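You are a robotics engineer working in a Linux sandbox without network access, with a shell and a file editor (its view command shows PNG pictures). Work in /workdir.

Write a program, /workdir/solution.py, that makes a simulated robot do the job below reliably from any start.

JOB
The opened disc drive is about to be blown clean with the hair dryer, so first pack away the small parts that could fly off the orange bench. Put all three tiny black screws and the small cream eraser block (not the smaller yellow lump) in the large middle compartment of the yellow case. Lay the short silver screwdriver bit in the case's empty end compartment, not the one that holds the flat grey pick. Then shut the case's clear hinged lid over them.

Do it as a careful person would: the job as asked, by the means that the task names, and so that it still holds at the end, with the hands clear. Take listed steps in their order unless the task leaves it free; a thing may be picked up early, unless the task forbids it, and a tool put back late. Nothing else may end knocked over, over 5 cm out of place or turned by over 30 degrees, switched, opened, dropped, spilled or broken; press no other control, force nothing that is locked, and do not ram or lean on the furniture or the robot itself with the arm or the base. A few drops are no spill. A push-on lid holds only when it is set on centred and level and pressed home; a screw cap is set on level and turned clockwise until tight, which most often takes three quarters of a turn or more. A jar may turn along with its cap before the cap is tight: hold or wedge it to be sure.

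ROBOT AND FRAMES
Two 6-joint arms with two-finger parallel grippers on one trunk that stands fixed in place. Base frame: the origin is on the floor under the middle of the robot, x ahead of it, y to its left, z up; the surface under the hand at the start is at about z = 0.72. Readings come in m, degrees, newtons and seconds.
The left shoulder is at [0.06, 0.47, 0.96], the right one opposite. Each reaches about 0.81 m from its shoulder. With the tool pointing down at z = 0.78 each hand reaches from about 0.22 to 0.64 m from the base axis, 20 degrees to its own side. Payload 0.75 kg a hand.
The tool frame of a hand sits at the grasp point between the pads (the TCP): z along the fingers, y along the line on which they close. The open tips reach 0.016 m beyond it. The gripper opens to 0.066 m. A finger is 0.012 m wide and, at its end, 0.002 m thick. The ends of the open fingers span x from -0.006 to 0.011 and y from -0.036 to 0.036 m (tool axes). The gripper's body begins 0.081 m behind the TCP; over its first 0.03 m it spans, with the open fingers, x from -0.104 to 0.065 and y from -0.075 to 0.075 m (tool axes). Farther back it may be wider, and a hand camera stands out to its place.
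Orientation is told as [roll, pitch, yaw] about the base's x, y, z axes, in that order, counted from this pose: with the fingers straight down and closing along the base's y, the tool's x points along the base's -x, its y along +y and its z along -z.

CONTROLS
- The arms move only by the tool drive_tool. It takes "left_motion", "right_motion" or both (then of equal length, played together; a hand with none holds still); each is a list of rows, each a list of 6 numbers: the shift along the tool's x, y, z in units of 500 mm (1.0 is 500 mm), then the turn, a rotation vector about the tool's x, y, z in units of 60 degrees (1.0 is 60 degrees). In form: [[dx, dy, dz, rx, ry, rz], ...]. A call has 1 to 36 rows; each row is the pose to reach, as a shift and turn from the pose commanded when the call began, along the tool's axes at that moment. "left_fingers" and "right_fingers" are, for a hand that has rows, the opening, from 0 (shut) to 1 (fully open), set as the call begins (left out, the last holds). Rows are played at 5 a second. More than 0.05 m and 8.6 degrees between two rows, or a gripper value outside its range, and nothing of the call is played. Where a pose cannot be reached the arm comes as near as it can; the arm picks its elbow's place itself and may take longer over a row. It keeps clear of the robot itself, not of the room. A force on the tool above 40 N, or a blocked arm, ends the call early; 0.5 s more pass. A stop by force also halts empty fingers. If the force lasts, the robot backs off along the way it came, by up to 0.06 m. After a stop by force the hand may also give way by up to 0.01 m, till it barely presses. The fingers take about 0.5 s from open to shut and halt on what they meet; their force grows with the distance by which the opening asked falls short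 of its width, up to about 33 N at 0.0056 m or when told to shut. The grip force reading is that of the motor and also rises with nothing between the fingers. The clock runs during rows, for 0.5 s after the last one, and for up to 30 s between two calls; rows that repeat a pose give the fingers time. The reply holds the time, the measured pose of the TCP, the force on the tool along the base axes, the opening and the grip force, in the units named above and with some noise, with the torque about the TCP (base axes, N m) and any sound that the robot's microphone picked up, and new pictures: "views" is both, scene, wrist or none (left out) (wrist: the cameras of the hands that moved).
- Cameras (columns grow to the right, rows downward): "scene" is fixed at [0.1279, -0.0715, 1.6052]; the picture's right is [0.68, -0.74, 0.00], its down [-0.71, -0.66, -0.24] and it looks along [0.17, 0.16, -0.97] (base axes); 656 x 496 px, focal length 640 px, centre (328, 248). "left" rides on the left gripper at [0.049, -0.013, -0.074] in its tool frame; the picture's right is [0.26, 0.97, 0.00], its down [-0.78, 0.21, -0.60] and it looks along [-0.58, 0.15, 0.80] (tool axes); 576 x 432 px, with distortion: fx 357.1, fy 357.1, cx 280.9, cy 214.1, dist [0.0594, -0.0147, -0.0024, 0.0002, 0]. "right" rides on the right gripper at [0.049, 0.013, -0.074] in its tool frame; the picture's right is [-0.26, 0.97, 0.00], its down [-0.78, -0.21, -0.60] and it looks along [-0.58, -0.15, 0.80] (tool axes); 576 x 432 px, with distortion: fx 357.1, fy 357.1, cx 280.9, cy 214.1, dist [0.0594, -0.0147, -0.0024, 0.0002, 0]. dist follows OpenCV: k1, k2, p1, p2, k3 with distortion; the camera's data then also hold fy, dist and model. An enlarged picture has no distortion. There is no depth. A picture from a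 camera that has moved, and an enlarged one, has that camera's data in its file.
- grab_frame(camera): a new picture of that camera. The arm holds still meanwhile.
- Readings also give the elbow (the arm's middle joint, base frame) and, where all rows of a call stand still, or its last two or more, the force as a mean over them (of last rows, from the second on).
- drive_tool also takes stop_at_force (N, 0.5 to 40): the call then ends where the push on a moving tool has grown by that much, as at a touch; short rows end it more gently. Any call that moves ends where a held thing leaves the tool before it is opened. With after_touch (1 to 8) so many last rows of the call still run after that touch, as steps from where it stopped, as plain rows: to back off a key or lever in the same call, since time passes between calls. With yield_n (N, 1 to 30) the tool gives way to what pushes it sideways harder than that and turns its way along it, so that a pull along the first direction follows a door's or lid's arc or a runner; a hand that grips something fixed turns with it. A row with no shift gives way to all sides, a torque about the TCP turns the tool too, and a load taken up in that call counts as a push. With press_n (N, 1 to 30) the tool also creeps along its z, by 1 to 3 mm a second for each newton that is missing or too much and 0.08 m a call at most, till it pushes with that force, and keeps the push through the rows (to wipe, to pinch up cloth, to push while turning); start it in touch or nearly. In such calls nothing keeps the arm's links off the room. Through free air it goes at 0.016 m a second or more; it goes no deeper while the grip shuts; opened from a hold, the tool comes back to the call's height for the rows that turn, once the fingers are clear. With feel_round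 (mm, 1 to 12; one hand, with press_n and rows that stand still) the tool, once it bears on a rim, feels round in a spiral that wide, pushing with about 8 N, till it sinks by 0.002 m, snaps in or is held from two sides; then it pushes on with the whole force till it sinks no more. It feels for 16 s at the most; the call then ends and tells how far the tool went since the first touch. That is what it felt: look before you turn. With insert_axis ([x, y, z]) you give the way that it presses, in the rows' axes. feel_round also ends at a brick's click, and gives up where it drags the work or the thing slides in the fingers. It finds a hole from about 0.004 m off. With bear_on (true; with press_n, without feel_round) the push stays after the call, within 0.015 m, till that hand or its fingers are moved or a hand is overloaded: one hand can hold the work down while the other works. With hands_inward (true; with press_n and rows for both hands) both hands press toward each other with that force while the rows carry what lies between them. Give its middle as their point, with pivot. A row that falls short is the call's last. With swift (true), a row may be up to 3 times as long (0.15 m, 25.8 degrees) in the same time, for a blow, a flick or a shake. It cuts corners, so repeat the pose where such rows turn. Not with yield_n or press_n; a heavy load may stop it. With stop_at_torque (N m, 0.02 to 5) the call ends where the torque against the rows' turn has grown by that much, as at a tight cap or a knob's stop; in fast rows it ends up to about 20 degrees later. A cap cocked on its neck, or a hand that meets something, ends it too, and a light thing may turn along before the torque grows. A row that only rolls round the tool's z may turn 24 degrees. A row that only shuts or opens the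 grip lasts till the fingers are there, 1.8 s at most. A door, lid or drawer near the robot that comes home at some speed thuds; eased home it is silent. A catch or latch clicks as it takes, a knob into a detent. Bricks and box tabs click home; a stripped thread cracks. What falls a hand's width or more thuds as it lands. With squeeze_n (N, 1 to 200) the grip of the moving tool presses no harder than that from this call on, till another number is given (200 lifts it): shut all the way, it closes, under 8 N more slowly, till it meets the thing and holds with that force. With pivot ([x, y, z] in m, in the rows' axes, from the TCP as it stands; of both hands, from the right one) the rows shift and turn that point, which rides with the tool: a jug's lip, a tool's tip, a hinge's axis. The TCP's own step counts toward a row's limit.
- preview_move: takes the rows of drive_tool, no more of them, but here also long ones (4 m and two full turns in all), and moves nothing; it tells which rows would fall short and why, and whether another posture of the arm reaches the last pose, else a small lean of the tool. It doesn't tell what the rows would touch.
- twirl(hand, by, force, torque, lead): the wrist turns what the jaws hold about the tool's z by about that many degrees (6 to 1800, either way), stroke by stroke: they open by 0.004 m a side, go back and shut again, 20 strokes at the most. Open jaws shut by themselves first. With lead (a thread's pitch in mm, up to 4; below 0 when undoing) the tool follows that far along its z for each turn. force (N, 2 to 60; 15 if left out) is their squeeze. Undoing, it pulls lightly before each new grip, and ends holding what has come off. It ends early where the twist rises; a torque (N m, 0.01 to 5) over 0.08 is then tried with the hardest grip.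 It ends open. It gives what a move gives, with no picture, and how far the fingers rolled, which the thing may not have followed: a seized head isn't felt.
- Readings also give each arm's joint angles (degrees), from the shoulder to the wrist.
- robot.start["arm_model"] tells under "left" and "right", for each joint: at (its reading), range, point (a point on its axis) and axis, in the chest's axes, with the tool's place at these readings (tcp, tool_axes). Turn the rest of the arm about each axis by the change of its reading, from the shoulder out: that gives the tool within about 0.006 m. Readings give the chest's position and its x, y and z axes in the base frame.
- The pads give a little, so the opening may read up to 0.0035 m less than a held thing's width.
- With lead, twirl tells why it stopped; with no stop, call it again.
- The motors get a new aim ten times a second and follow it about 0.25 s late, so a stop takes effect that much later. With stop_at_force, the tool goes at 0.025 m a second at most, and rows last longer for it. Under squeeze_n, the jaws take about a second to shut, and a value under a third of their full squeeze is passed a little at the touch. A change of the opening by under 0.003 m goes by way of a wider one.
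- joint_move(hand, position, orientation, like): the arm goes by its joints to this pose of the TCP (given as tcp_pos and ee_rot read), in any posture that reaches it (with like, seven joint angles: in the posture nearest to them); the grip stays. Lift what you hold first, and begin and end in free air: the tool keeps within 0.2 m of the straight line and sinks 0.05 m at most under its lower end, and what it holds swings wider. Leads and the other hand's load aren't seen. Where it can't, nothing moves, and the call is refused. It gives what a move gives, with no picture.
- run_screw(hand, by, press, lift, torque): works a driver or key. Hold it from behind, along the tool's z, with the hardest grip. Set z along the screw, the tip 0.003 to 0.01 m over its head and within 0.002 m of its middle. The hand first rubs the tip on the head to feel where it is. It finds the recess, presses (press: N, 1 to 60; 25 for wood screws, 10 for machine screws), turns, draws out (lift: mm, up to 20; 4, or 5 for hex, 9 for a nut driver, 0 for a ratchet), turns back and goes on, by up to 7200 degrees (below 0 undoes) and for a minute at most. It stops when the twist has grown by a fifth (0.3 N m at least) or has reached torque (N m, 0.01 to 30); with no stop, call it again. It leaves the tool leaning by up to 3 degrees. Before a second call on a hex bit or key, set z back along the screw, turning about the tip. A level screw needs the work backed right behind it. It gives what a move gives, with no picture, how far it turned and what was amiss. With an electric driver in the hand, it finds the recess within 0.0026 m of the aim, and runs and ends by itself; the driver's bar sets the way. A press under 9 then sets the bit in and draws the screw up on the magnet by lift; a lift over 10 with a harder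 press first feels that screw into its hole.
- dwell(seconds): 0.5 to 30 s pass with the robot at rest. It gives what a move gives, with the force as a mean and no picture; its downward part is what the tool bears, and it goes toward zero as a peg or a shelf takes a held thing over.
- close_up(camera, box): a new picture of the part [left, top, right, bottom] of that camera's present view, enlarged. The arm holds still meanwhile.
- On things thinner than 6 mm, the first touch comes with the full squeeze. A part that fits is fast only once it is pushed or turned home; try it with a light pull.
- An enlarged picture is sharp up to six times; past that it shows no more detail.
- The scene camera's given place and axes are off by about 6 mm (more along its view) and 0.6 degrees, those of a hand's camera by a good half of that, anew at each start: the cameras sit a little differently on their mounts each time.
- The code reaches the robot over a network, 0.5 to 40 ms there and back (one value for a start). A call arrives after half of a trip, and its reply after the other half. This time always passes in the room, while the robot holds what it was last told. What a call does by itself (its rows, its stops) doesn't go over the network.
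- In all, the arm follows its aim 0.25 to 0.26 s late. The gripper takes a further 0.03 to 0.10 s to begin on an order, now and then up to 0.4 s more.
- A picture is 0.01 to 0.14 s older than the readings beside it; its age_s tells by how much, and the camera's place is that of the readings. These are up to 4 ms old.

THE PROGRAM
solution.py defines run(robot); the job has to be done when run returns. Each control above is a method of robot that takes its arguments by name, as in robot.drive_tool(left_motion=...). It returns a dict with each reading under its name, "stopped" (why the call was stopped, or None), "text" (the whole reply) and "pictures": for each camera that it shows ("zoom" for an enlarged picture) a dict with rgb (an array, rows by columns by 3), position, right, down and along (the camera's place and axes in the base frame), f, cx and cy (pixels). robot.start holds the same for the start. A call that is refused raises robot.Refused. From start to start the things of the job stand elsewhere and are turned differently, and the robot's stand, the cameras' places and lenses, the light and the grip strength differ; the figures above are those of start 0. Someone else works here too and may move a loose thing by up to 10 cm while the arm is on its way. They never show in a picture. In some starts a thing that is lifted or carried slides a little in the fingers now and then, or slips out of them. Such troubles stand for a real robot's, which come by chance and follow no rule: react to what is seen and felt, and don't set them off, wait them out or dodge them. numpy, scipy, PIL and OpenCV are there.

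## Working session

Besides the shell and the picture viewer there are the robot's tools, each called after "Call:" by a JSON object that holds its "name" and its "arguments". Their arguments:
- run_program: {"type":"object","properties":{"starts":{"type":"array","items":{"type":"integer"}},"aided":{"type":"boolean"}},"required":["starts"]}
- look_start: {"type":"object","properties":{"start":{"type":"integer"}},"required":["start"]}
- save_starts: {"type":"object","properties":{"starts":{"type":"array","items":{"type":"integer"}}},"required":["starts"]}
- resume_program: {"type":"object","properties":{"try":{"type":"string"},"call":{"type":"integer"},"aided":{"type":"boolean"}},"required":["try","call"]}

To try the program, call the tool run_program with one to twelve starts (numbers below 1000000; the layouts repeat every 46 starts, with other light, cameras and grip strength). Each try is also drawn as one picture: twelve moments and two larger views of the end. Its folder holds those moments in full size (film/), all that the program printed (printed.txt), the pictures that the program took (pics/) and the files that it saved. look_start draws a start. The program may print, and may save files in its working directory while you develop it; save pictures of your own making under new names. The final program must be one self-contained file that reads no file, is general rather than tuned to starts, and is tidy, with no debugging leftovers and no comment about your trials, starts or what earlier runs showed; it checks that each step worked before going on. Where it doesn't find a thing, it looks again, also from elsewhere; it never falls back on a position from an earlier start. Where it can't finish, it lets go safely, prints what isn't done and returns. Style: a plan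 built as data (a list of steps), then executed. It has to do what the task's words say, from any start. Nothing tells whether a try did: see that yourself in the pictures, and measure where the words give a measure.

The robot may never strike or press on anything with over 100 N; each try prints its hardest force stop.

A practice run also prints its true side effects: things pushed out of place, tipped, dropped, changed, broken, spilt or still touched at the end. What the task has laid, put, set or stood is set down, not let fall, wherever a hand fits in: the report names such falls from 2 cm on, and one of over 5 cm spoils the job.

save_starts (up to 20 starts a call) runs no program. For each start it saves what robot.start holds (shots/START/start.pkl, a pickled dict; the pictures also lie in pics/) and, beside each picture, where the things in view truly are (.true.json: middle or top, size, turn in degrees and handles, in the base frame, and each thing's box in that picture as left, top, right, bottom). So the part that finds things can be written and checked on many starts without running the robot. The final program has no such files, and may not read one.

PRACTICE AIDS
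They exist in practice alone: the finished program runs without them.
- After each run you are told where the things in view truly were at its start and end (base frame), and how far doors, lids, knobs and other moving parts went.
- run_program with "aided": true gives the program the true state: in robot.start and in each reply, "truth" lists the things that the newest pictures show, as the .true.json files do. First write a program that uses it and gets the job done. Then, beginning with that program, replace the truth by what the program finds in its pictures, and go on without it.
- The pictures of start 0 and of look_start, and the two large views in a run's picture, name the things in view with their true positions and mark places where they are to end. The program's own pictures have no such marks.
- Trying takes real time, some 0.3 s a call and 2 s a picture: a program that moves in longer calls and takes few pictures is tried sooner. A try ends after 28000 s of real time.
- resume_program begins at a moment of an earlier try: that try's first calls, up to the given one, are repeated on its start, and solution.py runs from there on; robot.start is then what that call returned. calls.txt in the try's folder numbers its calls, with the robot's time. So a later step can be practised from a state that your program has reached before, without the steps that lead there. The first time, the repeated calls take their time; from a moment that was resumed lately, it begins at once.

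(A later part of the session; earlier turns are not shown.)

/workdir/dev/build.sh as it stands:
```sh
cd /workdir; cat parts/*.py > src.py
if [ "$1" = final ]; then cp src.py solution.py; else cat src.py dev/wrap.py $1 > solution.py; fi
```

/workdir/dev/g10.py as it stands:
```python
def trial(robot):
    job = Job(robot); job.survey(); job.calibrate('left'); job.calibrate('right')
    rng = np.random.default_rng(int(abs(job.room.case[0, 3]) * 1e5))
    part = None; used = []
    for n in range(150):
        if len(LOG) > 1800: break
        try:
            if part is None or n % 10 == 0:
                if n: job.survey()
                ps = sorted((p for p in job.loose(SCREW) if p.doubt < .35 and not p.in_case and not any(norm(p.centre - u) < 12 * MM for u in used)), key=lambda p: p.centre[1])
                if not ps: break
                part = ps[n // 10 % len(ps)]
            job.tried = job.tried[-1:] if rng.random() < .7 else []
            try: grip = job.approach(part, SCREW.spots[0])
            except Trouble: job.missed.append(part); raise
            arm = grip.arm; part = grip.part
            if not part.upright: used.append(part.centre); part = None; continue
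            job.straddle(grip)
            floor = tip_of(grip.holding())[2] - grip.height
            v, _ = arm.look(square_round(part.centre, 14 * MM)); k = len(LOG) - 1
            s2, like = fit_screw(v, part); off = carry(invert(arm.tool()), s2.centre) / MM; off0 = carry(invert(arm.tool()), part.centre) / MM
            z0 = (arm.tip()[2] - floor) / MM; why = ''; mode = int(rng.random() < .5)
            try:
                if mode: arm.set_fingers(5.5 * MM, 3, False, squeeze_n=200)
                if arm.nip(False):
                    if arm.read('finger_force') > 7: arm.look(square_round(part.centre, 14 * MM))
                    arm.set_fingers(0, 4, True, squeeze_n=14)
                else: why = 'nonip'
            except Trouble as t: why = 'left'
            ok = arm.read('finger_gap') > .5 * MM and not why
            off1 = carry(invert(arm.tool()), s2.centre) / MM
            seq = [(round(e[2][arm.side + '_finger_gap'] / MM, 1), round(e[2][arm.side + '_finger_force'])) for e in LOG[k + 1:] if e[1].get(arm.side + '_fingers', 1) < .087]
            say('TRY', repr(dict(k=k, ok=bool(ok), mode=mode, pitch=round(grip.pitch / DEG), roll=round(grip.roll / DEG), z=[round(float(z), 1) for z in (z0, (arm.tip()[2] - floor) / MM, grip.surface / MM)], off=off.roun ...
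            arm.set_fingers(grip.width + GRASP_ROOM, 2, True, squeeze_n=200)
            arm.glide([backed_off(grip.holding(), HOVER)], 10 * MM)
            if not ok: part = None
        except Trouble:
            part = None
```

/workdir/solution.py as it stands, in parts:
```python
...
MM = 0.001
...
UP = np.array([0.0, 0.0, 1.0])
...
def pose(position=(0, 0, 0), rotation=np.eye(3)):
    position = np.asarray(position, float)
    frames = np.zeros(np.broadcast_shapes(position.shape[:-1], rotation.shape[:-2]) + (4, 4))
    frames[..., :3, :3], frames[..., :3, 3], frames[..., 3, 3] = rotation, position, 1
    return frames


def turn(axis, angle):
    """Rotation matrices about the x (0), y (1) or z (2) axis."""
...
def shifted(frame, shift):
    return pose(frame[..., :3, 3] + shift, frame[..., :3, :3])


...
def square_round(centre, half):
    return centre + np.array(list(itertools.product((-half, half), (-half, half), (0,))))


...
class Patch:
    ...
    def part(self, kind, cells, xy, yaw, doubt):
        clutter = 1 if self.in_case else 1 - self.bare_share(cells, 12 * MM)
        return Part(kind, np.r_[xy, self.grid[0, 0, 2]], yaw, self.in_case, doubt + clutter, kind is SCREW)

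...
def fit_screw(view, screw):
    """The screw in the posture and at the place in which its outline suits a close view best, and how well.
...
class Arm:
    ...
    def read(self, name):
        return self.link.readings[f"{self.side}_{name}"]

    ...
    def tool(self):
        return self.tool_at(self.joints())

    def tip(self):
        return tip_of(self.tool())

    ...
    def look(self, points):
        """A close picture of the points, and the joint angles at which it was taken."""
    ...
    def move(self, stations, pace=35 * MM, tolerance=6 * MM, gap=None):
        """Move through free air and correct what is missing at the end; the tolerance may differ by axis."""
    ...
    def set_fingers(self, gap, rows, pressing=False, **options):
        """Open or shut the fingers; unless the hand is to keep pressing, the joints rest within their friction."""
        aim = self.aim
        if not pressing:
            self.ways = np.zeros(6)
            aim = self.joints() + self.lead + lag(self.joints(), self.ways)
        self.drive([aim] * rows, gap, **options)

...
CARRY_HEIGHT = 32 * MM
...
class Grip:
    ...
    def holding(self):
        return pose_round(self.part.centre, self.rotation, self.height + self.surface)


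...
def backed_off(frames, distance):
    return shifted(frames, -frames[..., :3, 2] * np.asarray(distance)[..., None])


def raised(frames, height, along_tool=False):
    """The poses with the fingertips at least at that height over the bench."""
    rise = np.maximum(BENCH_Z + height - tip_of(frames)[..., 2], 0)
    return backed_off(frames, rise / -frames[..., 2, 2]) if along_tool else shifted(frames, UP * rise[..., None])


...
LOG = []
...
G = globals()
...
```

View /workdir/view/a.png

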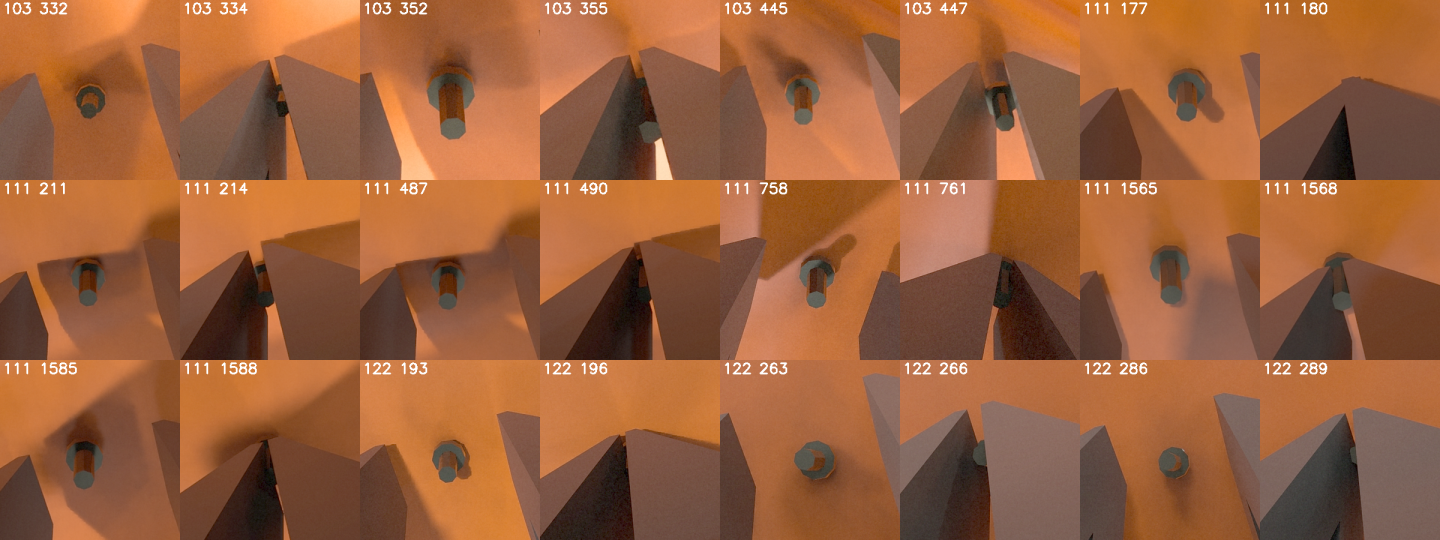

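```bash
cd /workdir; python - <<'E'
s=open('dev/g10.py').read()
s=s.replace("""            v, _ = arm.look(square_round(part.centre, 14 * MM)); k = len(LOG) - 1
            s2, like = fit_screw(v, part);""","""            k = len(LOG) - 1
            s2, like = part, 1.;""")
s=s.replace("mode = int(rng.random() < .5)","mode = (1.35, 1.55, 1.55, 1.7)[n % 4]; G['LEAST_GAP'] = mode * MM; after = []; z1 = 0")
s=s.replace("""                if mode: arm.set_fingers(5.5 * MM, 3, False, squeeze_n=200)
""","")
s=s.replace("""                    if arm.read('finger_force') > 7: arm.look(square_round(part.centre, 14 * MM))
                    arm.set_fingers(0, 4, True, squeeze_n=14)
                else: why = 'nonip'
""","""                    z1 = (arm.tip()[2] - floor) / MM
                    if n > 60 or n % 7 == 0:
                        here = arm.tool(); up = raised(grip.holding(), CARRY_HEIGHT, True)
                        for st, pace, tol in (([up], 6, 5), ([backed_off(up, 10 * MM) @ pose(rotation=turn(2, .3)), up], 20, 5), ([shifted(here, UP * 4 * MM)], 5, 2.5), ([here], 3, 1.5)):
                            arm.move(st, pace * MM, tol * MM); after.append((round(arm.read('finger_gap') / MM, 1), arm.read('finger_force')))
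                else: why = 'nonip'; z1 = (arm.tip()[2] - floor) / MM
""")
s=s.replace("except Trouble as t: why = 'left'","except Trouble as t: why = 'left' if 'held' in str(t) else ''")
s=s.replace("(z0, (arm.tip()[2] - floor) / MM,","(z0, z1,").replace("why=why)","why=why, after=after)").replace("round(e[2][arm.side + '_finger_force']))","round(e[2][arm.side + '_finger_force'], 1))")
s=s.replace("> 1800","> 1700").replace("range(150)","range(170)")
open('dev/g11.py','w').write(s)
E
bash dev/build.sh dev/g11.py; python -c "import ast;ast.parse(open('/workdir/solution.py').read())"; grep -h "40 N\|force on" runs/043*/dev.txt | cut -c1-200; grep -l "force" runs/043*/dev.txt
```

```text
111    !! stopped in row 1 (right hand): the force on the tool passed its limit at 40 N (the readings are from after the stop); the commanded pose is now the measured one ['stops so far: 1, the hardes
111 TROUBLE the right arm stopped: stopped in row 1 (right hand): the force on the tool passed its limit at 40 N (the readings are from after the stop); the commanded pose is now the measured one
112    !! None ['stops so far: 1, the hardest at 40 N']
113    !! None ['stops so far: 1, the hardest at 40 N']
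114    !! None ['stops so far: 1, the hardest at 40 N']
115    !! None ['stops so far: 1, the hardest at 40 N']
128    !! None ['stops so far: 1, the hardest at 40 N']
129    !! None ['stops so far: 1, the hardest at 40 N']
131    !! None ['stops so far: 1, the hardest at 40 N']
132    !! None ['stops so far: 1, the hardest at 40 N']
133    !! None ['stops so far: 1, the hardest at 40 N']
134    !! None ['stops so far: 1, the hardest at 40 N']
136    !! None ['stops so far: 1, the hardest at 40 N']
137    !! None ['stops so far: 1, the hardest at 40 N']
150    !! None ['stops so far: 1, the hardest at 40 N']
151    !! None ['stops so far: 1, the hardest at 40 N']
153    !! None ['stops so far: 1, the hardest at 40 N']
154    !! None ['stops so far: 1, the hardest at 40 N']
155    !! None ['stops so far: 1, the hardest at 40 N']
156    !! None ['stops so far: 1, the hardest at 40 N']
157    !! None ['stops so far: 1, the hardest at 40 N']
158    !! None ['stops so far: 1, the hardest at 40 N']
159    !! None ['stops so far: 1, the hardest at 40 N']
160    !! None ['stops so far: 1, the hardest at 40 N']
162    !! None ['stops so far: 1, the hardest at 40 N']
163    !! None ['stops so far: 1, the hardest at 40 N']
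164    !! None ['stops so far: 1, the hardest at 40 N']
165    !! None ['stops so far: 1, the hardest at 40 N']
166    !! None ['stops so far: 1, the hardest at 40 N']
167    !! None ['stops so far: 1, the hardest at 40 N']
168    !! None ['stops so far: 1, the hardest at 40 N']
169    !! None ['stops so far: 1, the hardest at 40 N']
171    !! None ['stops so far: 1, the hardest at 40 N']
172    !! None ['stops so far: 1, the hardest at 40 N']
173    !! None ['stops so far: 1, the hardest at 40 N']
174    !! None ['stops so far: 1, the hardest at 40 N']
175    !! None ['stops so far: 1, the hardest at 40 N']
176    !! None ['stops so far: 1, the hardest at 40 N']
178    !! None ['stops so far: 1, the hardest at 40 N']
179    !! None ['stops so far: 1, the hardest at 40 N']
181    !! None ['stops so far: 1, the hardest at 40 N']
182    !! None ['stops so far: 1, the hardest at 40 N']
183    !! None ['stops so far: 1, the hardest at 40 N']
184    !! None ['stops so far: 1, the hardest at 40 N']
185    !! None ['stops so far: 1, the hardest at 40 N']
198    !! None ['stops so far: 1, the hardest at 40 N']
199    !! None ['stops so far: 1, the hardest at 40 N']
201    !! None ['stops so far: 1, the hardest at 40 N']
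202    !! None ['stops so far: 1, the hardest at 40 N']
203    !! None ['stops so far: 1, the hardest at 40 N']
204    !! None ['stops so far: 1, the hardest at 40 N']
205    !! None ['stops so far: 1, the hardest at 40 N']
206    !! None ['stops so far: 1, the hardest at 40 N']
207    !! None ['stops so far: 1, the hardest at 40 N']
208    !! None ['stops so far: 1, the hardest at 40 N']
209    !! None ['stops so far: 1, the hardest at 40 N']
210    !! None ['stops so far: 1, the hardest at 40 N']
212    !! None ['stops so far: 1, the hardest at 40 N']
213    !! None ['stops so far: 1, the hardest at 40 N']
215    !! None ['stops so far: 1, the hardest at 40 N']
216    !! None ['stops so far: 1, the hardest at 40 N']
217    !! None ['stops so far: 1, the hardest at 40 N']
218    !! None ['stops so far: 1, the hardest at 40 N']
219    !! None ['stops so far: 1, the hardest at 40 N']
220    !! None ['stops so far: 1, the hardest at 40 N']
222    !! None ['stops so far: 1, the hardest at 40 N']
223    !! None ['stops so far: 1, the hardest at 40 N']
224    !! None ['stops so far: 1, the hardest at 40 N']
225    !! None ['stops so far: 1, the hardest at 40 N']
226    !! None ['stops so far: 1, the hardest at 40 N']
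227    !! None ['stops so far: 1, the hardest at 40 N']
228    !! None ['stops so far: 1, the hardest at 40 N']
230    !! None ['stops so far: 1, the hardest at 40 N']
231    !! None ['stops so far: 1, the hardest at 40 N']
232    !! None ['stops so far: 1, the hardest at 40 N']
233    !! None ['stops so far: 1, the hardest at 40 N']
234    !! None ['stops so far: 1, the hardest at 40 N']
235    !! None ['stops so far: 1, the hardest at 40 N']
236    !! None ['stops so far: 1, the hardest at 40 N']
238    !! None ['stops so far: 1, the hardest at 40 N']
239    !! None ['stops so far: 1, the hardest at 40 N']
240    !! None ['stops so far: 1, the hardest at 40 N']
241    !! None ['stops so far: 1, the hardest at 40 N']
242    !! None ['stops so far: 1, the hardest at 40 N']
243    !! None ['stops so far: 1, the hardest at 40 N']
244    !! None ['stops so far: 1, the hardest at 40 N']
245    !! None ['stops so far: 1, the hardest at 40 N']
247    !! None ['stops so far: 1, the hardest at 40 N']
248    !! None ['stops so far: 1, the hardest at 40 N']
249    !! None ['stops so far: 1, the hardest at 40 N']
250    !! None ['stops so far: 1, the hardest at 40 N']
251    !! None ['stops so far: 1, the hardest at 40 N']
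252    !! None ['stops so far: 1, the hardest at 40 N']
265    !! None ['stops so far: 1, the hardest at 40 N']
266    !! None ['stops so far: 1, the hardest at 40 N']
268    !! None ['stops so far: 1, the hardest at 40 N']
269    !! None ['stops so far: 1, the hardest at 40 N']
270    !! None ['stops so far: 1, the hardest at 40 N']
271    !! None ['stops so far: 1, the hardest at 40 N']
272    !! None ['stops so far: 1, the hardest at 40 N']
273    !! None ['stops so far: 1, the hardest at 40 N']
274    !! None ['stops so far: 1, the hardest at 40 N']
276    !! None ['stops so far: 1, the hardest at 40 N']
277    !! None ['stops so far: 1, the hardest at 40 N']
278    !! None ['stops so far: 1, the hardest at 40 N']
279    !! None ['stops so far: 1, the hardest at 40 N']
280    !! None ['stops so far: 1, the hardest at 40 N']
281    !! None ['stops so far: 1, the hardest at 40 N']
282    !! None ['stops so far: 1, the hardest at 40 N']
283    !! None ['stops so far: 1, the hardest at 40 N']
285    !! None ['stops so far: 1, the hardest at 40 N']
286    !! None ['stops so far: 1, the hardest at 40 N']
287    !! None ['stops so far: 1, the hardest at 40 N']
288    !! None ['stops so far: 1, the hardest at 40 N']
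289    !! None ['stops so far: 1, the hardest at 40 N']
290    !! None ['stops so far: 1, the hardest at 40 N']
292    !! None ['stops so far: 1, the hardest at 40 N']
293    !! None ['stops so far: 1, the hardest at 40 N']
294    !! None ['stops so far: 1, the hardest at 40 N']
295    !! None ['stops so far: 1, the hardest at 40 N']
296    !! None ['stops so far: 1, the hardest at 40 N']
297    !! None ['stops so far: 1, the hardest at 40 N']
298    !! None ['stops so far: 1, the hardest at 40 N']
299    !! None ['stops so far: 1, the hardest at 40 N']
300    !! None ['stops so far: 1, the hardest at 40 N']
301    !! None ['stops so far: 1, the hardest at 40 N']
303    !! None ['stops so far: 1, the hardest at 40 N']
304    !! None ['stops so far: 1, the hardest at 40 N']
305    !! None ['stops so far: 1, the hardest at 40 N']
306    !! None ['stops so far: 1, the hardest at 40 N']
307    !! None ['stops so far: 1, the hardest at 40 N']
308    !! None ['stops so far: 1, the hardest at 40 N']
309    !! None ['stops so far: 1, the hardest at 40 N']
311    !! None ['stops so far: 1, the hardest at 40 N']
312    !! None ['stops so far: 1, the hardest at 40 N']
313    !! None ['stops so far: 1, the hardest at 40 N']
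314    !! None ['stops so far: 1, the hardest at 40 N']
315    !! None ['stops so far: 1, the hardest at 40 N']
316    !! None ['stops so far: 1, the hardest at 40 N']
317    !! None ['stops so far: 1, the hardest at 40 N']
319    !! None ['stops so far: 1, the hardest at 40 N']
320    !! None ['stops so far: 1, the hardest at 40 N']
321    !! None ['stops so far: 1, the hardest at 40 N']
322    !! None ['stops so far: 1, the hardest at 40 N']
323    !! None ['stops so far: 1, the hardest at 40 N']
325    !! None ['stops so far: 1, the hardest at 40 N']
326    !! None ['stops so far: 1, the hardest at 40 N']
327    !! None ['stops so far: 1, the hardest at 40 N']
328    !! None ['stops so far: 1, the hardest at 40 N']
329    !! None ['stops so far: 1, the hardest at 40 N']
330    !! None ['stops so far: 1, the hardest at 40 N']
331    !! None ['stops so far: 1, the hardest at 40 N']
333    !! None ['stops so far: 1, the hardest at 40 N']
334    !! None ['stops so far: 1, the hardest at 40 N']
335    !! None ['stops so far: 1, the hardest at 40 N']
336    !! None ['stops so far: 1, the hardest at 40 N']
337    !! None ['stops so far: 1, the hardest at 40 N']
338    !! None ['stops so far: 1, the hardest at 40 N']
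340    !! None ['stops so far: 1, the hardest at 40 N']
341    !! None ['stops so far: 1, the hardest at 40 N']
342    !! None ['stops so far: 1, the hardest at 40 N']
343    !! None ['stops so far: 1, the hardest at 40 N']
344    !! None ['stops so far: 1, the hardest at 40 N']
345    !! None ['stops so far: 1, the hardest at 40 N']
346    !! None ['stops so far: 1, the hardest at 40 N']
348    !! None ['stops so far: 1, the hardest at 40 N']
349    !! None ['stops so far: 1, the hardest at 40 N']
350    !! None ['stops so far: 1, the hardest at 40 N']
351    !! None ['stops so far: 1, the hardest at 40 N']
352    !! None ['stops so far: 1, the hardest at 40 N']
353    !! None ['stops so far: 1, the hardest at 40 N']
354    !! None ['stops so far: 1, the hardest at 40 N']
356    !! None ['stops so far: 1, the hardest at 40 N']
357    !! None ['stops so far: 1, the hardest at 40 N']
358    !! None ['stops so far: 1, the hardest at 40 N']
359    !! None ['stops so far: 1, the hardest at 40 N']
360    !! None ['stops so far: 1, the hardest at 40 N']
361    !! None ['stops so far: 1, the hardest at 40 N']
362    !! None ['stops so far: 1, the hardest at 40 N']
364    !! None ['stops so far: 1, the hardest at 40 N']
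365    !! None ['stops so far: 1, the hardest at 40 N']
366    !! None ['stops so far: 1, the hardest at 40 N']
367    !! None ['stops so far: 1, the hardest at 40 N']
368    !! None ['stops so far: 1, the hardest at 40 N']
370    !! None ['stops so far: 1, the hardest at 40 N']
371    !! None ['stops so far: 1, the hardest at 40 N']
372    !! None ['stops so far: 1, the hardest at 40 N']
373    !! None ['stops so far: 1, the hardest at 40 N']
374    !! None ['stops so far: 1, the hardest at 40 N']
375    !! None ['stops so far: 1, the hardest at 40 N']
376    !! None ['stops so far: 1, the hardest at 40 N']
378    !! None ['stops so far: 1, the hardest at 40 N']
379    !! None ['stops so far: 1, the hardest at 40 N']
380    !! None ['stops so far: 1, the hardest at 40 N']
381    !! None ['stops so far: 1, the hardest at 40 N']
382    !! None ['stops so far: 1, the hardest at 40 N']
383    !! None ['stops so far: 1, the hardest at 40 N']
385    !! None ['stops so far: 1, the hardest at 40 N']
386    !! None ['stops so far: 1, the hardest at 40 N']
387    !! None ['stops so far: 1, the hardest at 40 N']
388    !! None ['stops so far: 1, the hardest at 40 N']
389    !! None ['stops so far: 1, the hardest at 40 N']
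390    !! None ['stops so far: 1, the hardest at 40 N']
391    !! None ['stops so far: 1, the hardest at 40 N']
392    !! None ['stops so far: 1, the hardest at 40 N']
393    !! None ['stops so far: 1, the hardest at 40 N']
394    !! None ['stops so far: 1, the hardest at 40 N']
395    !! None ['stops so far: 1, the hardest at 40 N']
396    !! None ['stops so far: 1, the hardest at 40 N']
397    !! None ['stops so far: 1, the hardest at 40 N']
398    !! None ['stops so far: 1, the hardest at 40 N']
400    !! None ['stops so far: 1, the hardest at 40 N']
401    !! None ['stops so far: 1, the hardest at 40 N']
402    !! None ['stops so far: 1, the hardest at 40 N']
403    !! None ['stops so far: 1, the hardest at 40 N']
404    !! None ['stops so far: 1, the hardest at 40 N']
406    !! None ['stops so far: 1, the hardest at 40 N']
407    !! None ['stops so far: 1, the hardest at 40 N']
408    !! None ['stops so far: 1, the hardest at 40 N']
409    !! None ['stops so far: 1, the hardest at 40 N']
410    !! None ['stops so far: 1, the hardest at 40 N']
411    !! None ['stops so far: 1, the hardest at 40 N']
412    !! None ['stops so far: 1, the hardest at 40 N']
414    !! None ['stops so far: 1, the hardest at 40 N']
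415    !! None ['stops so far: 1, the hardest at 40 N']
416    !! None ['stops so far: 1, the hardest at 40 N']
417    !! None ['stops so far: 1, the hardest at 40 N']
418    !! None ['stops so far: 1, the hardest at 40 N']
419    !! None ['stops so far: 1, the hardest at 40 N']
420    !! None ['stops so far: 1, the hardest at 40 N']
422    !! None ['stops so far: 1, the hardest at 40 N']
423    !! None ['stops so far: 1, the hardest at 40 N']
424    !! None ['stops so far: 1, the hardest at 40 N']
425    !! None ['stops so far: 1, the hardest at 40 N']
426    !! None ['stops so far: 1, the hardest at 40 N']
427    !! None ['stops so far: 1, the hardest at 40 N']
428    !! None ['stops so far: 1, the hardest at 40 N']
441    !! None ['stops so far: 1, the hardest at 40 N']
442    !! None ['stops so far: 1, the hardest at 40 N']
444    !! None ['stops so far: 1, the hardest at 40 N']
445    !! None ['stops so far: 1, the hardest at 40 N']
446    !! None ['stops so far: 1, the hardest at 40 N']
447    !! None ['stops so far: 1, the hardest at 40 N']
448    !! None ['stops so far: 1, the hardest at 40 N']
449    !! None ['stops so far: 1, the hardest at 40 N']
450    !! None ['stops so far: 1, the hardest at 40 N']
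452    !! None ['stops so far: 1, the hardest at 40 N']
453    !! None ['stops so far: 1, the hardest at 40 N']
454    !! None ['stops so far: 1, the hardest at 40 N']
455    !! None ['stops so far: 1, the hardest at 40 N']
456    !! None ['stops so far: 1, the hardest at 40 N']
457    !! None ['stops so far: 1, the hardest at 40 N']
458    !! None ['stops so far: 1, the hardest at 40 N']
459    !! None ['stops so far: 1, the hardest at 40 N']
461    !! None ['stops so far: 1, the hardest at 40 N']
462    !! None ['stops so far: 1, the hardest at 40 N']
463    !! None ['stops so far: 1, the hardest at 40 N']
464    !! None ['stops so far: 1, the hardest at 40 N']
465    !! None ['stops so far: 1, the hardest at 40 N']
466    !! None ['stops so far: 1, the hardest at 40 N']
467    !! None ['stops so far: 1, the hardest at 40 N']
468    !! None ['stops so far: 1, the hardest at 40 N']
469    !! None ['stops so far: 1, the hardest at 40 N']
< truncated lines 264-2798 >
... so far: 1, the hardest at 40 N']
1504    !! None ['stops so far: 1, the hardest at 40 N']
1505    !! None ['stops so far: 1, the hardest at 40 N']
1506    !! None ['stops so far: 1, the hardest at 40 N']
1507    !! None ['stops so far: 1, the hardest at 40 N']
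1508    !! None ['stops so far: 1, the hardest at 40 N']
1509    !! None ['stops so far: 1, the hardest at 40 N']
1510    !! None ['stops so far: 1, the hardest at 40 N']
1512    !! None ['stops so far: 1, the hardest at 40 N']
1513    !! None ['stops so far: 1, the hardest at 40 N']
1514    !! None ['stops so far: 1, the hardest at 40 N']
1515    !! None ['stops so far: 1, the hardest at 40 N']
1516    !! None ['stops so far: 1, the hardest at 40 N']
1517    !! None ['stops so far: 1, the hardest at 40 N']
1519    !! None ['stops so far: 1, the hardest at 40 N']
1520    !! None ['stops so far: 1, the hardest at 40 N']
1521    !! None ['stops so far: 1, the hardest at 40 N']
1522    !! None ['stops so far: 1, the hardest at 40 N']
1523    !! None ['stops so far: 1, the hardest at 40 N']
1524    !! None ['stops so far: 1, the hardest at 40 N']
1525    !! None ['stops so far: 1, the hardest at 40 N']
1526    !! None ['stops so far: 1, the hardest at 40 N']
1527    !! None ['stops so far: 1, the hardest at 40 N']
1528    !! None ['stops so far: 1, the hardest at 40 N']
1530    !! None ['stops so far: 1, the hardest at 40 N']
1531    !! None ['stops so far: 1, the hardest at 40 N']
1532    !! None ['stops so far: 1, the hardest at 40 N']
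1533    !! None ['stops so far: 1, the hardest at 40 N']
1534    !! None ['stops so far: 1, the hardest at 40 N']
1535    !! None ['stops so far: 1, the hardest at 40 N']
1536    !! None ['stops so far: 1, the hardest at 40 N']
1538    !! None ['stops so far: 1, the hardest at 40 N']
1539    !! None ['stops so far: 1, the hardest at 40 N']
1540    !! None ['stops so far: 1, the hardest at 40 N']
1541    !! None ['stops so far: 1, the hardest at 40 N']
1542    !! None ['stops so far: 1, the hardest at 40 N']
1543    !! None ['stops so far: 1, the hardest at 40 N']
1544    !! None ['stops so far: 1, the hardest at 40 N']
1545    !! None ['stops so far: 1, the hardest at 40 N']
1553    !! None ['stops so far: 1, the hardest at 40 N']
1554    !! None ['stops so far: 1, the hardest at 40 N']
1556    !! None ['stops so far: 1, the hardest at 40 N']
1557    !! None ['stops so far: 1, the hardest at 40 N']
1558    !! None ['stops so far: 1, the hardest at 40 N']
1559    !! None ['stops so far: 1, the hardest at 40 N']
1560    !! None ['stops so far: 1, the hardest at 40 N']
1561    !! None ['stops so far: 1, the hardest at 40 N']
1562    !! None ['stops so far: 1, the hardest at 40 N']
1563    !! None ['stops so far: 1, the hardest at 40 N']
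1564    !! None ['stops so far: 1, the hardest at 40 N']
1566    !! None ['stops so far: 1, the hardest at 40 N']
1567    !! None ['stops so far: 1, the hardest at 40 N']
1568    !! None ['stops so far: 1, the hardest at 40 N']
1569    !! None ['stops so far: 1, the hardest at 40 N']
1570    !! None ['stops so far: 1, the hardest at 40 N']
1571    !! None ['stops so far: 1, the hardest at 40 N']
1572    !! None ['stops so far: 1, the hardest at 40 N']
1573    !! None ['stops so far: 1, the hardest at 40 N']
1575    !! None ['stops so far: 1, the hardest at 40 N']
1576    !! None ['stops so far: 1, the hardest at 40 N']
1577    !! None ['stops so far: 1, the hardest at 40 N']
1578    !! None ['stops so far: 1, the hardest at 40 N']
1579    !! None ['stops so far: 1, the hardest at 40 N']
1580    !! None ['stops so far: 1, the hardest at 40 N']
1581    !! None ['stops so far: 1, the hardest at 40 N']
1583    !! None ['stops so far: 1, the hardest at 40 N']
1584    !! None ['stops so far: 1, the hardest at 40 N']
1585    !! None ['stops so far: 1, the hardest at 40 N']
1586    !! None ['stops so far: 1, the hardest at 40 N']
1587    !! None ['stops so far: 1, the hardest at 40 N']
1588    !! None ['stops so far: 1, the hardest at 40 N']
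1589    !! None ['stops so far: 1, the hardest at 40 N']
1590    !! None ['stops so far: 1, the hardest at 40 N']
1592    !! None ['stops so far: 1, the hardest at 40 N']
1593    !! None ['stops so far: 1, the hardest at 40 N']
1594    !! None ['stops so far: 1, the hardest at 40 N']
1595    !! None ['stops so far: 1, the hardest at 40 N']
1596    !! None ['stops so far: 1, the hardest at 40 N']
1597    !! None ['stops so far: 1, the hardest at 40 N']
1598    !! None ['stops so far: 1, the hardest at 40 N']
1599    !! None ['stops so far: 1, the hardest at 40 N']
1601    !! None ['stops so far: 1, the hardest at 40 N']
1602    !! None ['stops so far: 1, the hardest at 40 N']
1603    !! None ['stops so far: 1, the hardest at 40 N']
1604    !! None ['stops so far: 1, the hardest at 40 N']
1605    !! None ['stops so far: 1, the hardest at 40 N']
1606    !! None ['stops so far: 1, the hardest at 40 N']
1607    !! None ['stops so far: 1, the hardest at 40 N']
1608    !! None ['stops so far: 1, the hardest at 40 N']
1609    !! None ['stops so far: 1, the hardest at 40 N']
1610    !! None ['stops so far: 1, the hardest at 40 N']
1612    !! None ['stops so far: 1, the hardest at 40 N']
1613    !! None ['stops so far: 1, the hardest at 40 N']
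1614    !! None ['stops so far: 1, the hardest at 40 N']
1615    !! None ['stops so far: 1, the hardest at 40 N']
1616    !! None ['stops so far: 1, the hardest at 40 N']
1617    !! None ['stops so far: 1, the hardest at 40 N']
1618    !! None ['stops so far: 1, the hardest at 40 N']
1620    !! None ['stops so far: 1, the hardest at 40 N']
1621    !! None ['stops so far: 1, the hardest at 40 N']
1622    !! None ['stops so far: 1, the hardest at 40 N']
1623    !! None ['stops so far: 1, the hardest at 40 N']
1624    !! None ['stops so far: 1, the hardest at 40 N']
1625    !! None ['stops so far: 1, the hardest at 40 N']
1626    !! None ['stops so far: 1, the hardest at 40 N']
1627    !! None ['stops so far: 1, the hardest at 40 N']
1628    !! None ['stops so far: 1, the hardest at 40 N']
1629    !! None ['stops so far: 1, the hardest at 40 N']
1631    !! None ['stops so far: 1, the hardest at 40 N']
1632    !! None ['stops so far: 1, the hardest at 40 N']
1633    !! None ['stops so far: 1, the hardest at 40 N']
1634    !! None ['stops so far: 1, the hardest at 40 N']
1635    !! None ['stops so far: 1, the hardest at 40 N']
1636    !! None ['stops so far: 1, the hardest at 40 N']
1637    !! None ['stops so far: 1, the hardest at 40 N']
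1638    !! None ['stops so far: 1, the hardest at 40 N']
1640    !! None ['stops so far: 1, the hardest at 40 N']
1641    !! None ['stops so far: 1, the hardest at 40 N']
1642    !! None ['stops so far: 1, the hardest at 40 N']
1643    !! None ['stops so far: 1, the hardest at 40 N']
1644    !! None ['stops so far: 1, the hardest at 40 N']
1645    !! None ['stops so far: 1, the hardest at 40 N']
1646    !! None ['stops so far: 1, the hardest at 40 N']
1647    !! None ['stops so far: 1, the hardest at 40 N']
1648    !! None ['stops so far: 1, the hardest at 40 N']
1650    !! None ['stops so far: 1, the hardest at 40 N']
1651    !! None ['stops so far: 1, the hardest at 40 N']
1652    !! None ['stops so far: 1, the hardest at 40 N']
1653    !! None ['stops so far: 1, the hardest at 40 N']
1654    !! None ['stops so far: 1, the hardest at 40 N']
1656    !! None ['stops so far: 1, the hardest at 40 N']
1657    !! None ['stops so far: 1, the hardest at 40 N']
1658    !! None ['stops so far: 1, the hardest at 40 N']
1659    !! None ['stops so far: 1, the hardest at 40 N']
1660    !! None ['stops so far: 1, the hardest at 40 N']
1661    !! None ['stops so far: 1, the hardest at 40 N']
1662    !! None ['stops so far: 1, the hardest at 40 N']
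1664    !! None ['stops so far: 1, the hardest at 40 N']
1665    !! None ['stops so far: 1, the hardest at 40 N']
1666    !! None ['stops so far: 1, the hardest at 40 N']
1667    !! None ['stops so far: 1, the hardest at 40 N']
1668    !! None ['stops so far: 1, the hardest at 40 N']
1669    !! None ['stops so far: 1, the hardest at 40 N']
1670    !! None ['stops so far: 1, the hardest at 40 N']
1672    !! None ['stops so far: 1, the hardest at 40 N']
1673    !! None ['stops so far: 1, the hardest at 40 N']
1674    !! None ['stops so far: 1, the hardest at 40 N']
1675    !! None ['stops so far: 1, the hardest at 40 N']
1676    !! None ['stops so far: 1, the hardest at 40 N']
1677    !! None ['stops so far: 1, the hardest at 40 N']
1678    !! None ['stops so far: 1, the hardest at 40 N']
1679    !! None ['stops so far: 1, the hardest at 40 N']
1680    !! None ['stops so far: 1, the hardest at 40 N']
1682    !! None ['stops so far: 1, the hardest at 40 N']
1683    !! None ['stops so far: 1, the hardest at 40 N']
1684    !! None ['stops so far: 1, the hardest at 40 N']
1685    !! None ['stops so far: 1, the hardest at 40 N']
1686    !! None ['stops so far: 1, the hardest at 40 N']
1687    !! None ['stops so far: 1, the hardest at 40 N']
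1688    !! None ['stops so far: 1, the hardest at 40 N']
1690    !! None ['stops so far: 1, the hardest at 40 N']
1691    !! None ['stops so far: 1, the hardest at 40 N']
1692    !! None ['stops so far: 1, the hardest at 40 N']
1693    !! None ['stops so far: 1, the hardest at 40 N']
1694    !! None ['stops so far: 1, the hardest at 40 N']
1695    !! None ['stops so far: 1, the hardest at 40 N']
1696    !! None ['stops so far: 1, the hardest at 40 N']
1697    !! None ['stops so far: 1, the hardest at 40 N']
1699    !! None ['stops so far: 1, the hardest at 40 N']
1700    !! None ['stops so far: 1, the hardest at 40 N']
1701    !! None ['stops so far: 1, the hardest at 40 N']
1702    !! None ['stops so far: 1, the hardest at 40 N']
1703    !! None ['stops so far: 1, the hardest at 40 N']
1704    !! None ['stops so far: 1, the hardest at 40 N']
1706    !! None ['stops so far: 1, the hardest at 40 N']
1707    !! None ['stops so far: 1, the hardest at 40 N']
1708    !! None ['stops so far: 1, the hardest at 40 N']
1709    !! None ['stops so far: 1, the hardest at 40 N']
1710    !! None ['stops so far: 1, the hardest at 40 N']
1711    !! None ['stops so far: 1, the hardest at 40 N']
1712    !! None ['stops so far: 1, the hardest at 40 N']
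1713    !! None ['stops so far: 1, the hardest at 40 N']
1715    !! None ['stops so far: 1, the hardest at 40 N']
1716    !! None ['stops so far: 1, the hardest at 40 N']
1717    !! None ['stops so far: 1, the hardest at 40 N']
1718    !! None ['stops so far: 1, the hardest at 40 N']
1719    !! None ['stops so far: 1, the hardest at 40 N']
1720    !! None ['stops so far: 1, the hardest at 40 N']
1721    !! None ['stops so far: 1, the hardest at 40 N']
1723    !! None ['stops so far: 1, the hardest at 40 N']
1724    !! None ['stops so far: 1, the hardest at 40 N']
1725    !! None ['stops so far: 1, the hardest at 40 N']
1726    !! None ['stops so far: 1, the hardest at 40 N']
1727    !! None ['stops so far: 1, the hardest at 40 N']
1728    !! None ['stops so far: 1, the hardest at 40 N']
1729    !! None ['stops so far: 1, the hardest at 40 N']
1737    !! None ['stops so far: 1, the hardest at 40 N']
1738    !! None ['stops so far: 1, the hardest at 40 N']
1739    !! None ['stops so far: 1, the hardest at 40 N']
1741    !! None ['stops so far: 1, the hardest at 40 N']
1742    !! None ['stops so far: 1, the hardest at 40 N']
1743    !! None ['stops so far: 1, the hardest at 40 N']
1744    !! None ['stops so far: 1, the hardest at 40 N']
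1745    !! None ['stops so far: 1, the hardest at 40 N']
1746    !! None ['stops so far: 1, the hardest at 40 N']
1747    !! None ['stops so far: 1, the hardest at 40 N']
1748    !! None ['stops so far: 1, the hardest at 40 N']
1749    !! None ['stops so far: 1, the hardest at 40 N']
1751    !! None ['stops so far: 1, the hardest at 40 N']
1752    !! None ['stops so far: 1, the hardest at 40 N']
1753    !! None ['stops so far: 1, the hardest at 40 N']
1754    !! None ['stops so far: 1, the hardest at 40 N']
1755    !! None ['stops so far: 1, the hardest at 40 N']
1756    !! None ['stops so far: 1, the hardest at 40 N']
1757    !! None ['stops so far: 1, the hardest at 40 N']
1759    !! None ['stops so far: 1, the hardest at 40 N']
1760    !! None ['stops so far: 1, the hardest at 40 N']
1761    !! None ['stops so far: 1, the hardest at 40 N']
1762    !! None ['stops so far: 1, the hardest at 40 N']
1763    !! None ['stops so far: 1, the hardest at 40 N']
1764    !! None ['stops so far: 1, the hardest at 40 N']
1765    !! None ['stops so far: 1, the hardest at 40 N']
1766    !! None ['stops so far: 1, the hardest at 40 N']
1768    !! None ['stops so far: 1, the hardest at 40 N']
1769    !! None ['stops so far: 1, the hardest at 40 N']
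1770    !! None ['stops so far: 1, the hardest at 40 N']
1771    !! None ['stops so far: 1, the hardest at 40 N']
1772    !! None ['stops so far: 1, the hardest at 40 N']
1773    !! None ['stops so far: 1, the hardest at 40 N']
1774    !! None ['stops so far: 1, the hardest at 40 N']
1775    !! None ['stops so far: 1, the hardest at 40 N']
1776    !! None ['stops so far: 1, the hardest at 40 N']
1777    !! None ['stops so far: 1, the hardest at 40 N']
1779    !! None ['stops so far: 1, the hardest at 40 N']
1780    !! None ['stops so far: 1, the hardest at 40 N']
1781    !! None ['stops so far: 1, the hardest at 40 N']
1782    !! None ['stops so far: 1, the hardest at 40 N']
1783    !! None ['stops so far: 1, the hardest at 40 N']
1784    !! None ['stops so far: 1, the hardest at 40 N']
1785    !! None ['stops so far: 1, the hardest at 40 N']
1786    !! None ['stops so far: 1, the hardest at 40 N']
1788    !! None ['stops so far: 1, the hardest at 40 N']
1789    !! None ['stops so far: 1, the hardest at 40 N']
1790    !! None ['stops so far: 1, the hardest at 40 N']
1791    !! None ['stops so far: 1, the hardest at 40 N']
1792    !! None ['stops so far: 1, the hardest at 40 N']
1793    !! None ['stops so far: 1, the hardest at 40 N']
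1794    !! None ['stops so far: 1, the hardest at 40 N']
1795    !! None ['stops so far: 1, the hardest at 40 N']
1797    !! None ['stops so far: 1, the hardest at 40 N']
1798    !! None ['stops so far: 1, the hardest at 40 N']
1799    !! None ['stops so far: 1, the hardest at 40 N']
1800    !! None ['stops so far: 1, the hardest at 40 N']
1801    !! None ['stops so far: 1, the hardest at 40 N']
1802    !! None ['stops so far: 1, the hardest at 40 N']
1804    !! None ['stops so far: 1, the hardest at 40 N']
1805    !! None ['stops so far: 1, the hardest at 40 N']
1806    !! None ['stops so far: 1, the hardest at 40 N']
1807    !! None ['stops so far: 1, the hardest at 40 N']
1808    !! None ['stops so far: 1, the hardest at 40 N']
1809    !! None ['stops so far: 1, the hardest at 40 N']
1810    !! None ['stops so far: 1, the hardest at 40 N']
runs/043_start111/dev.txt
runs/043_start93/dev.txt
runs/043_start97/dev.txt
```

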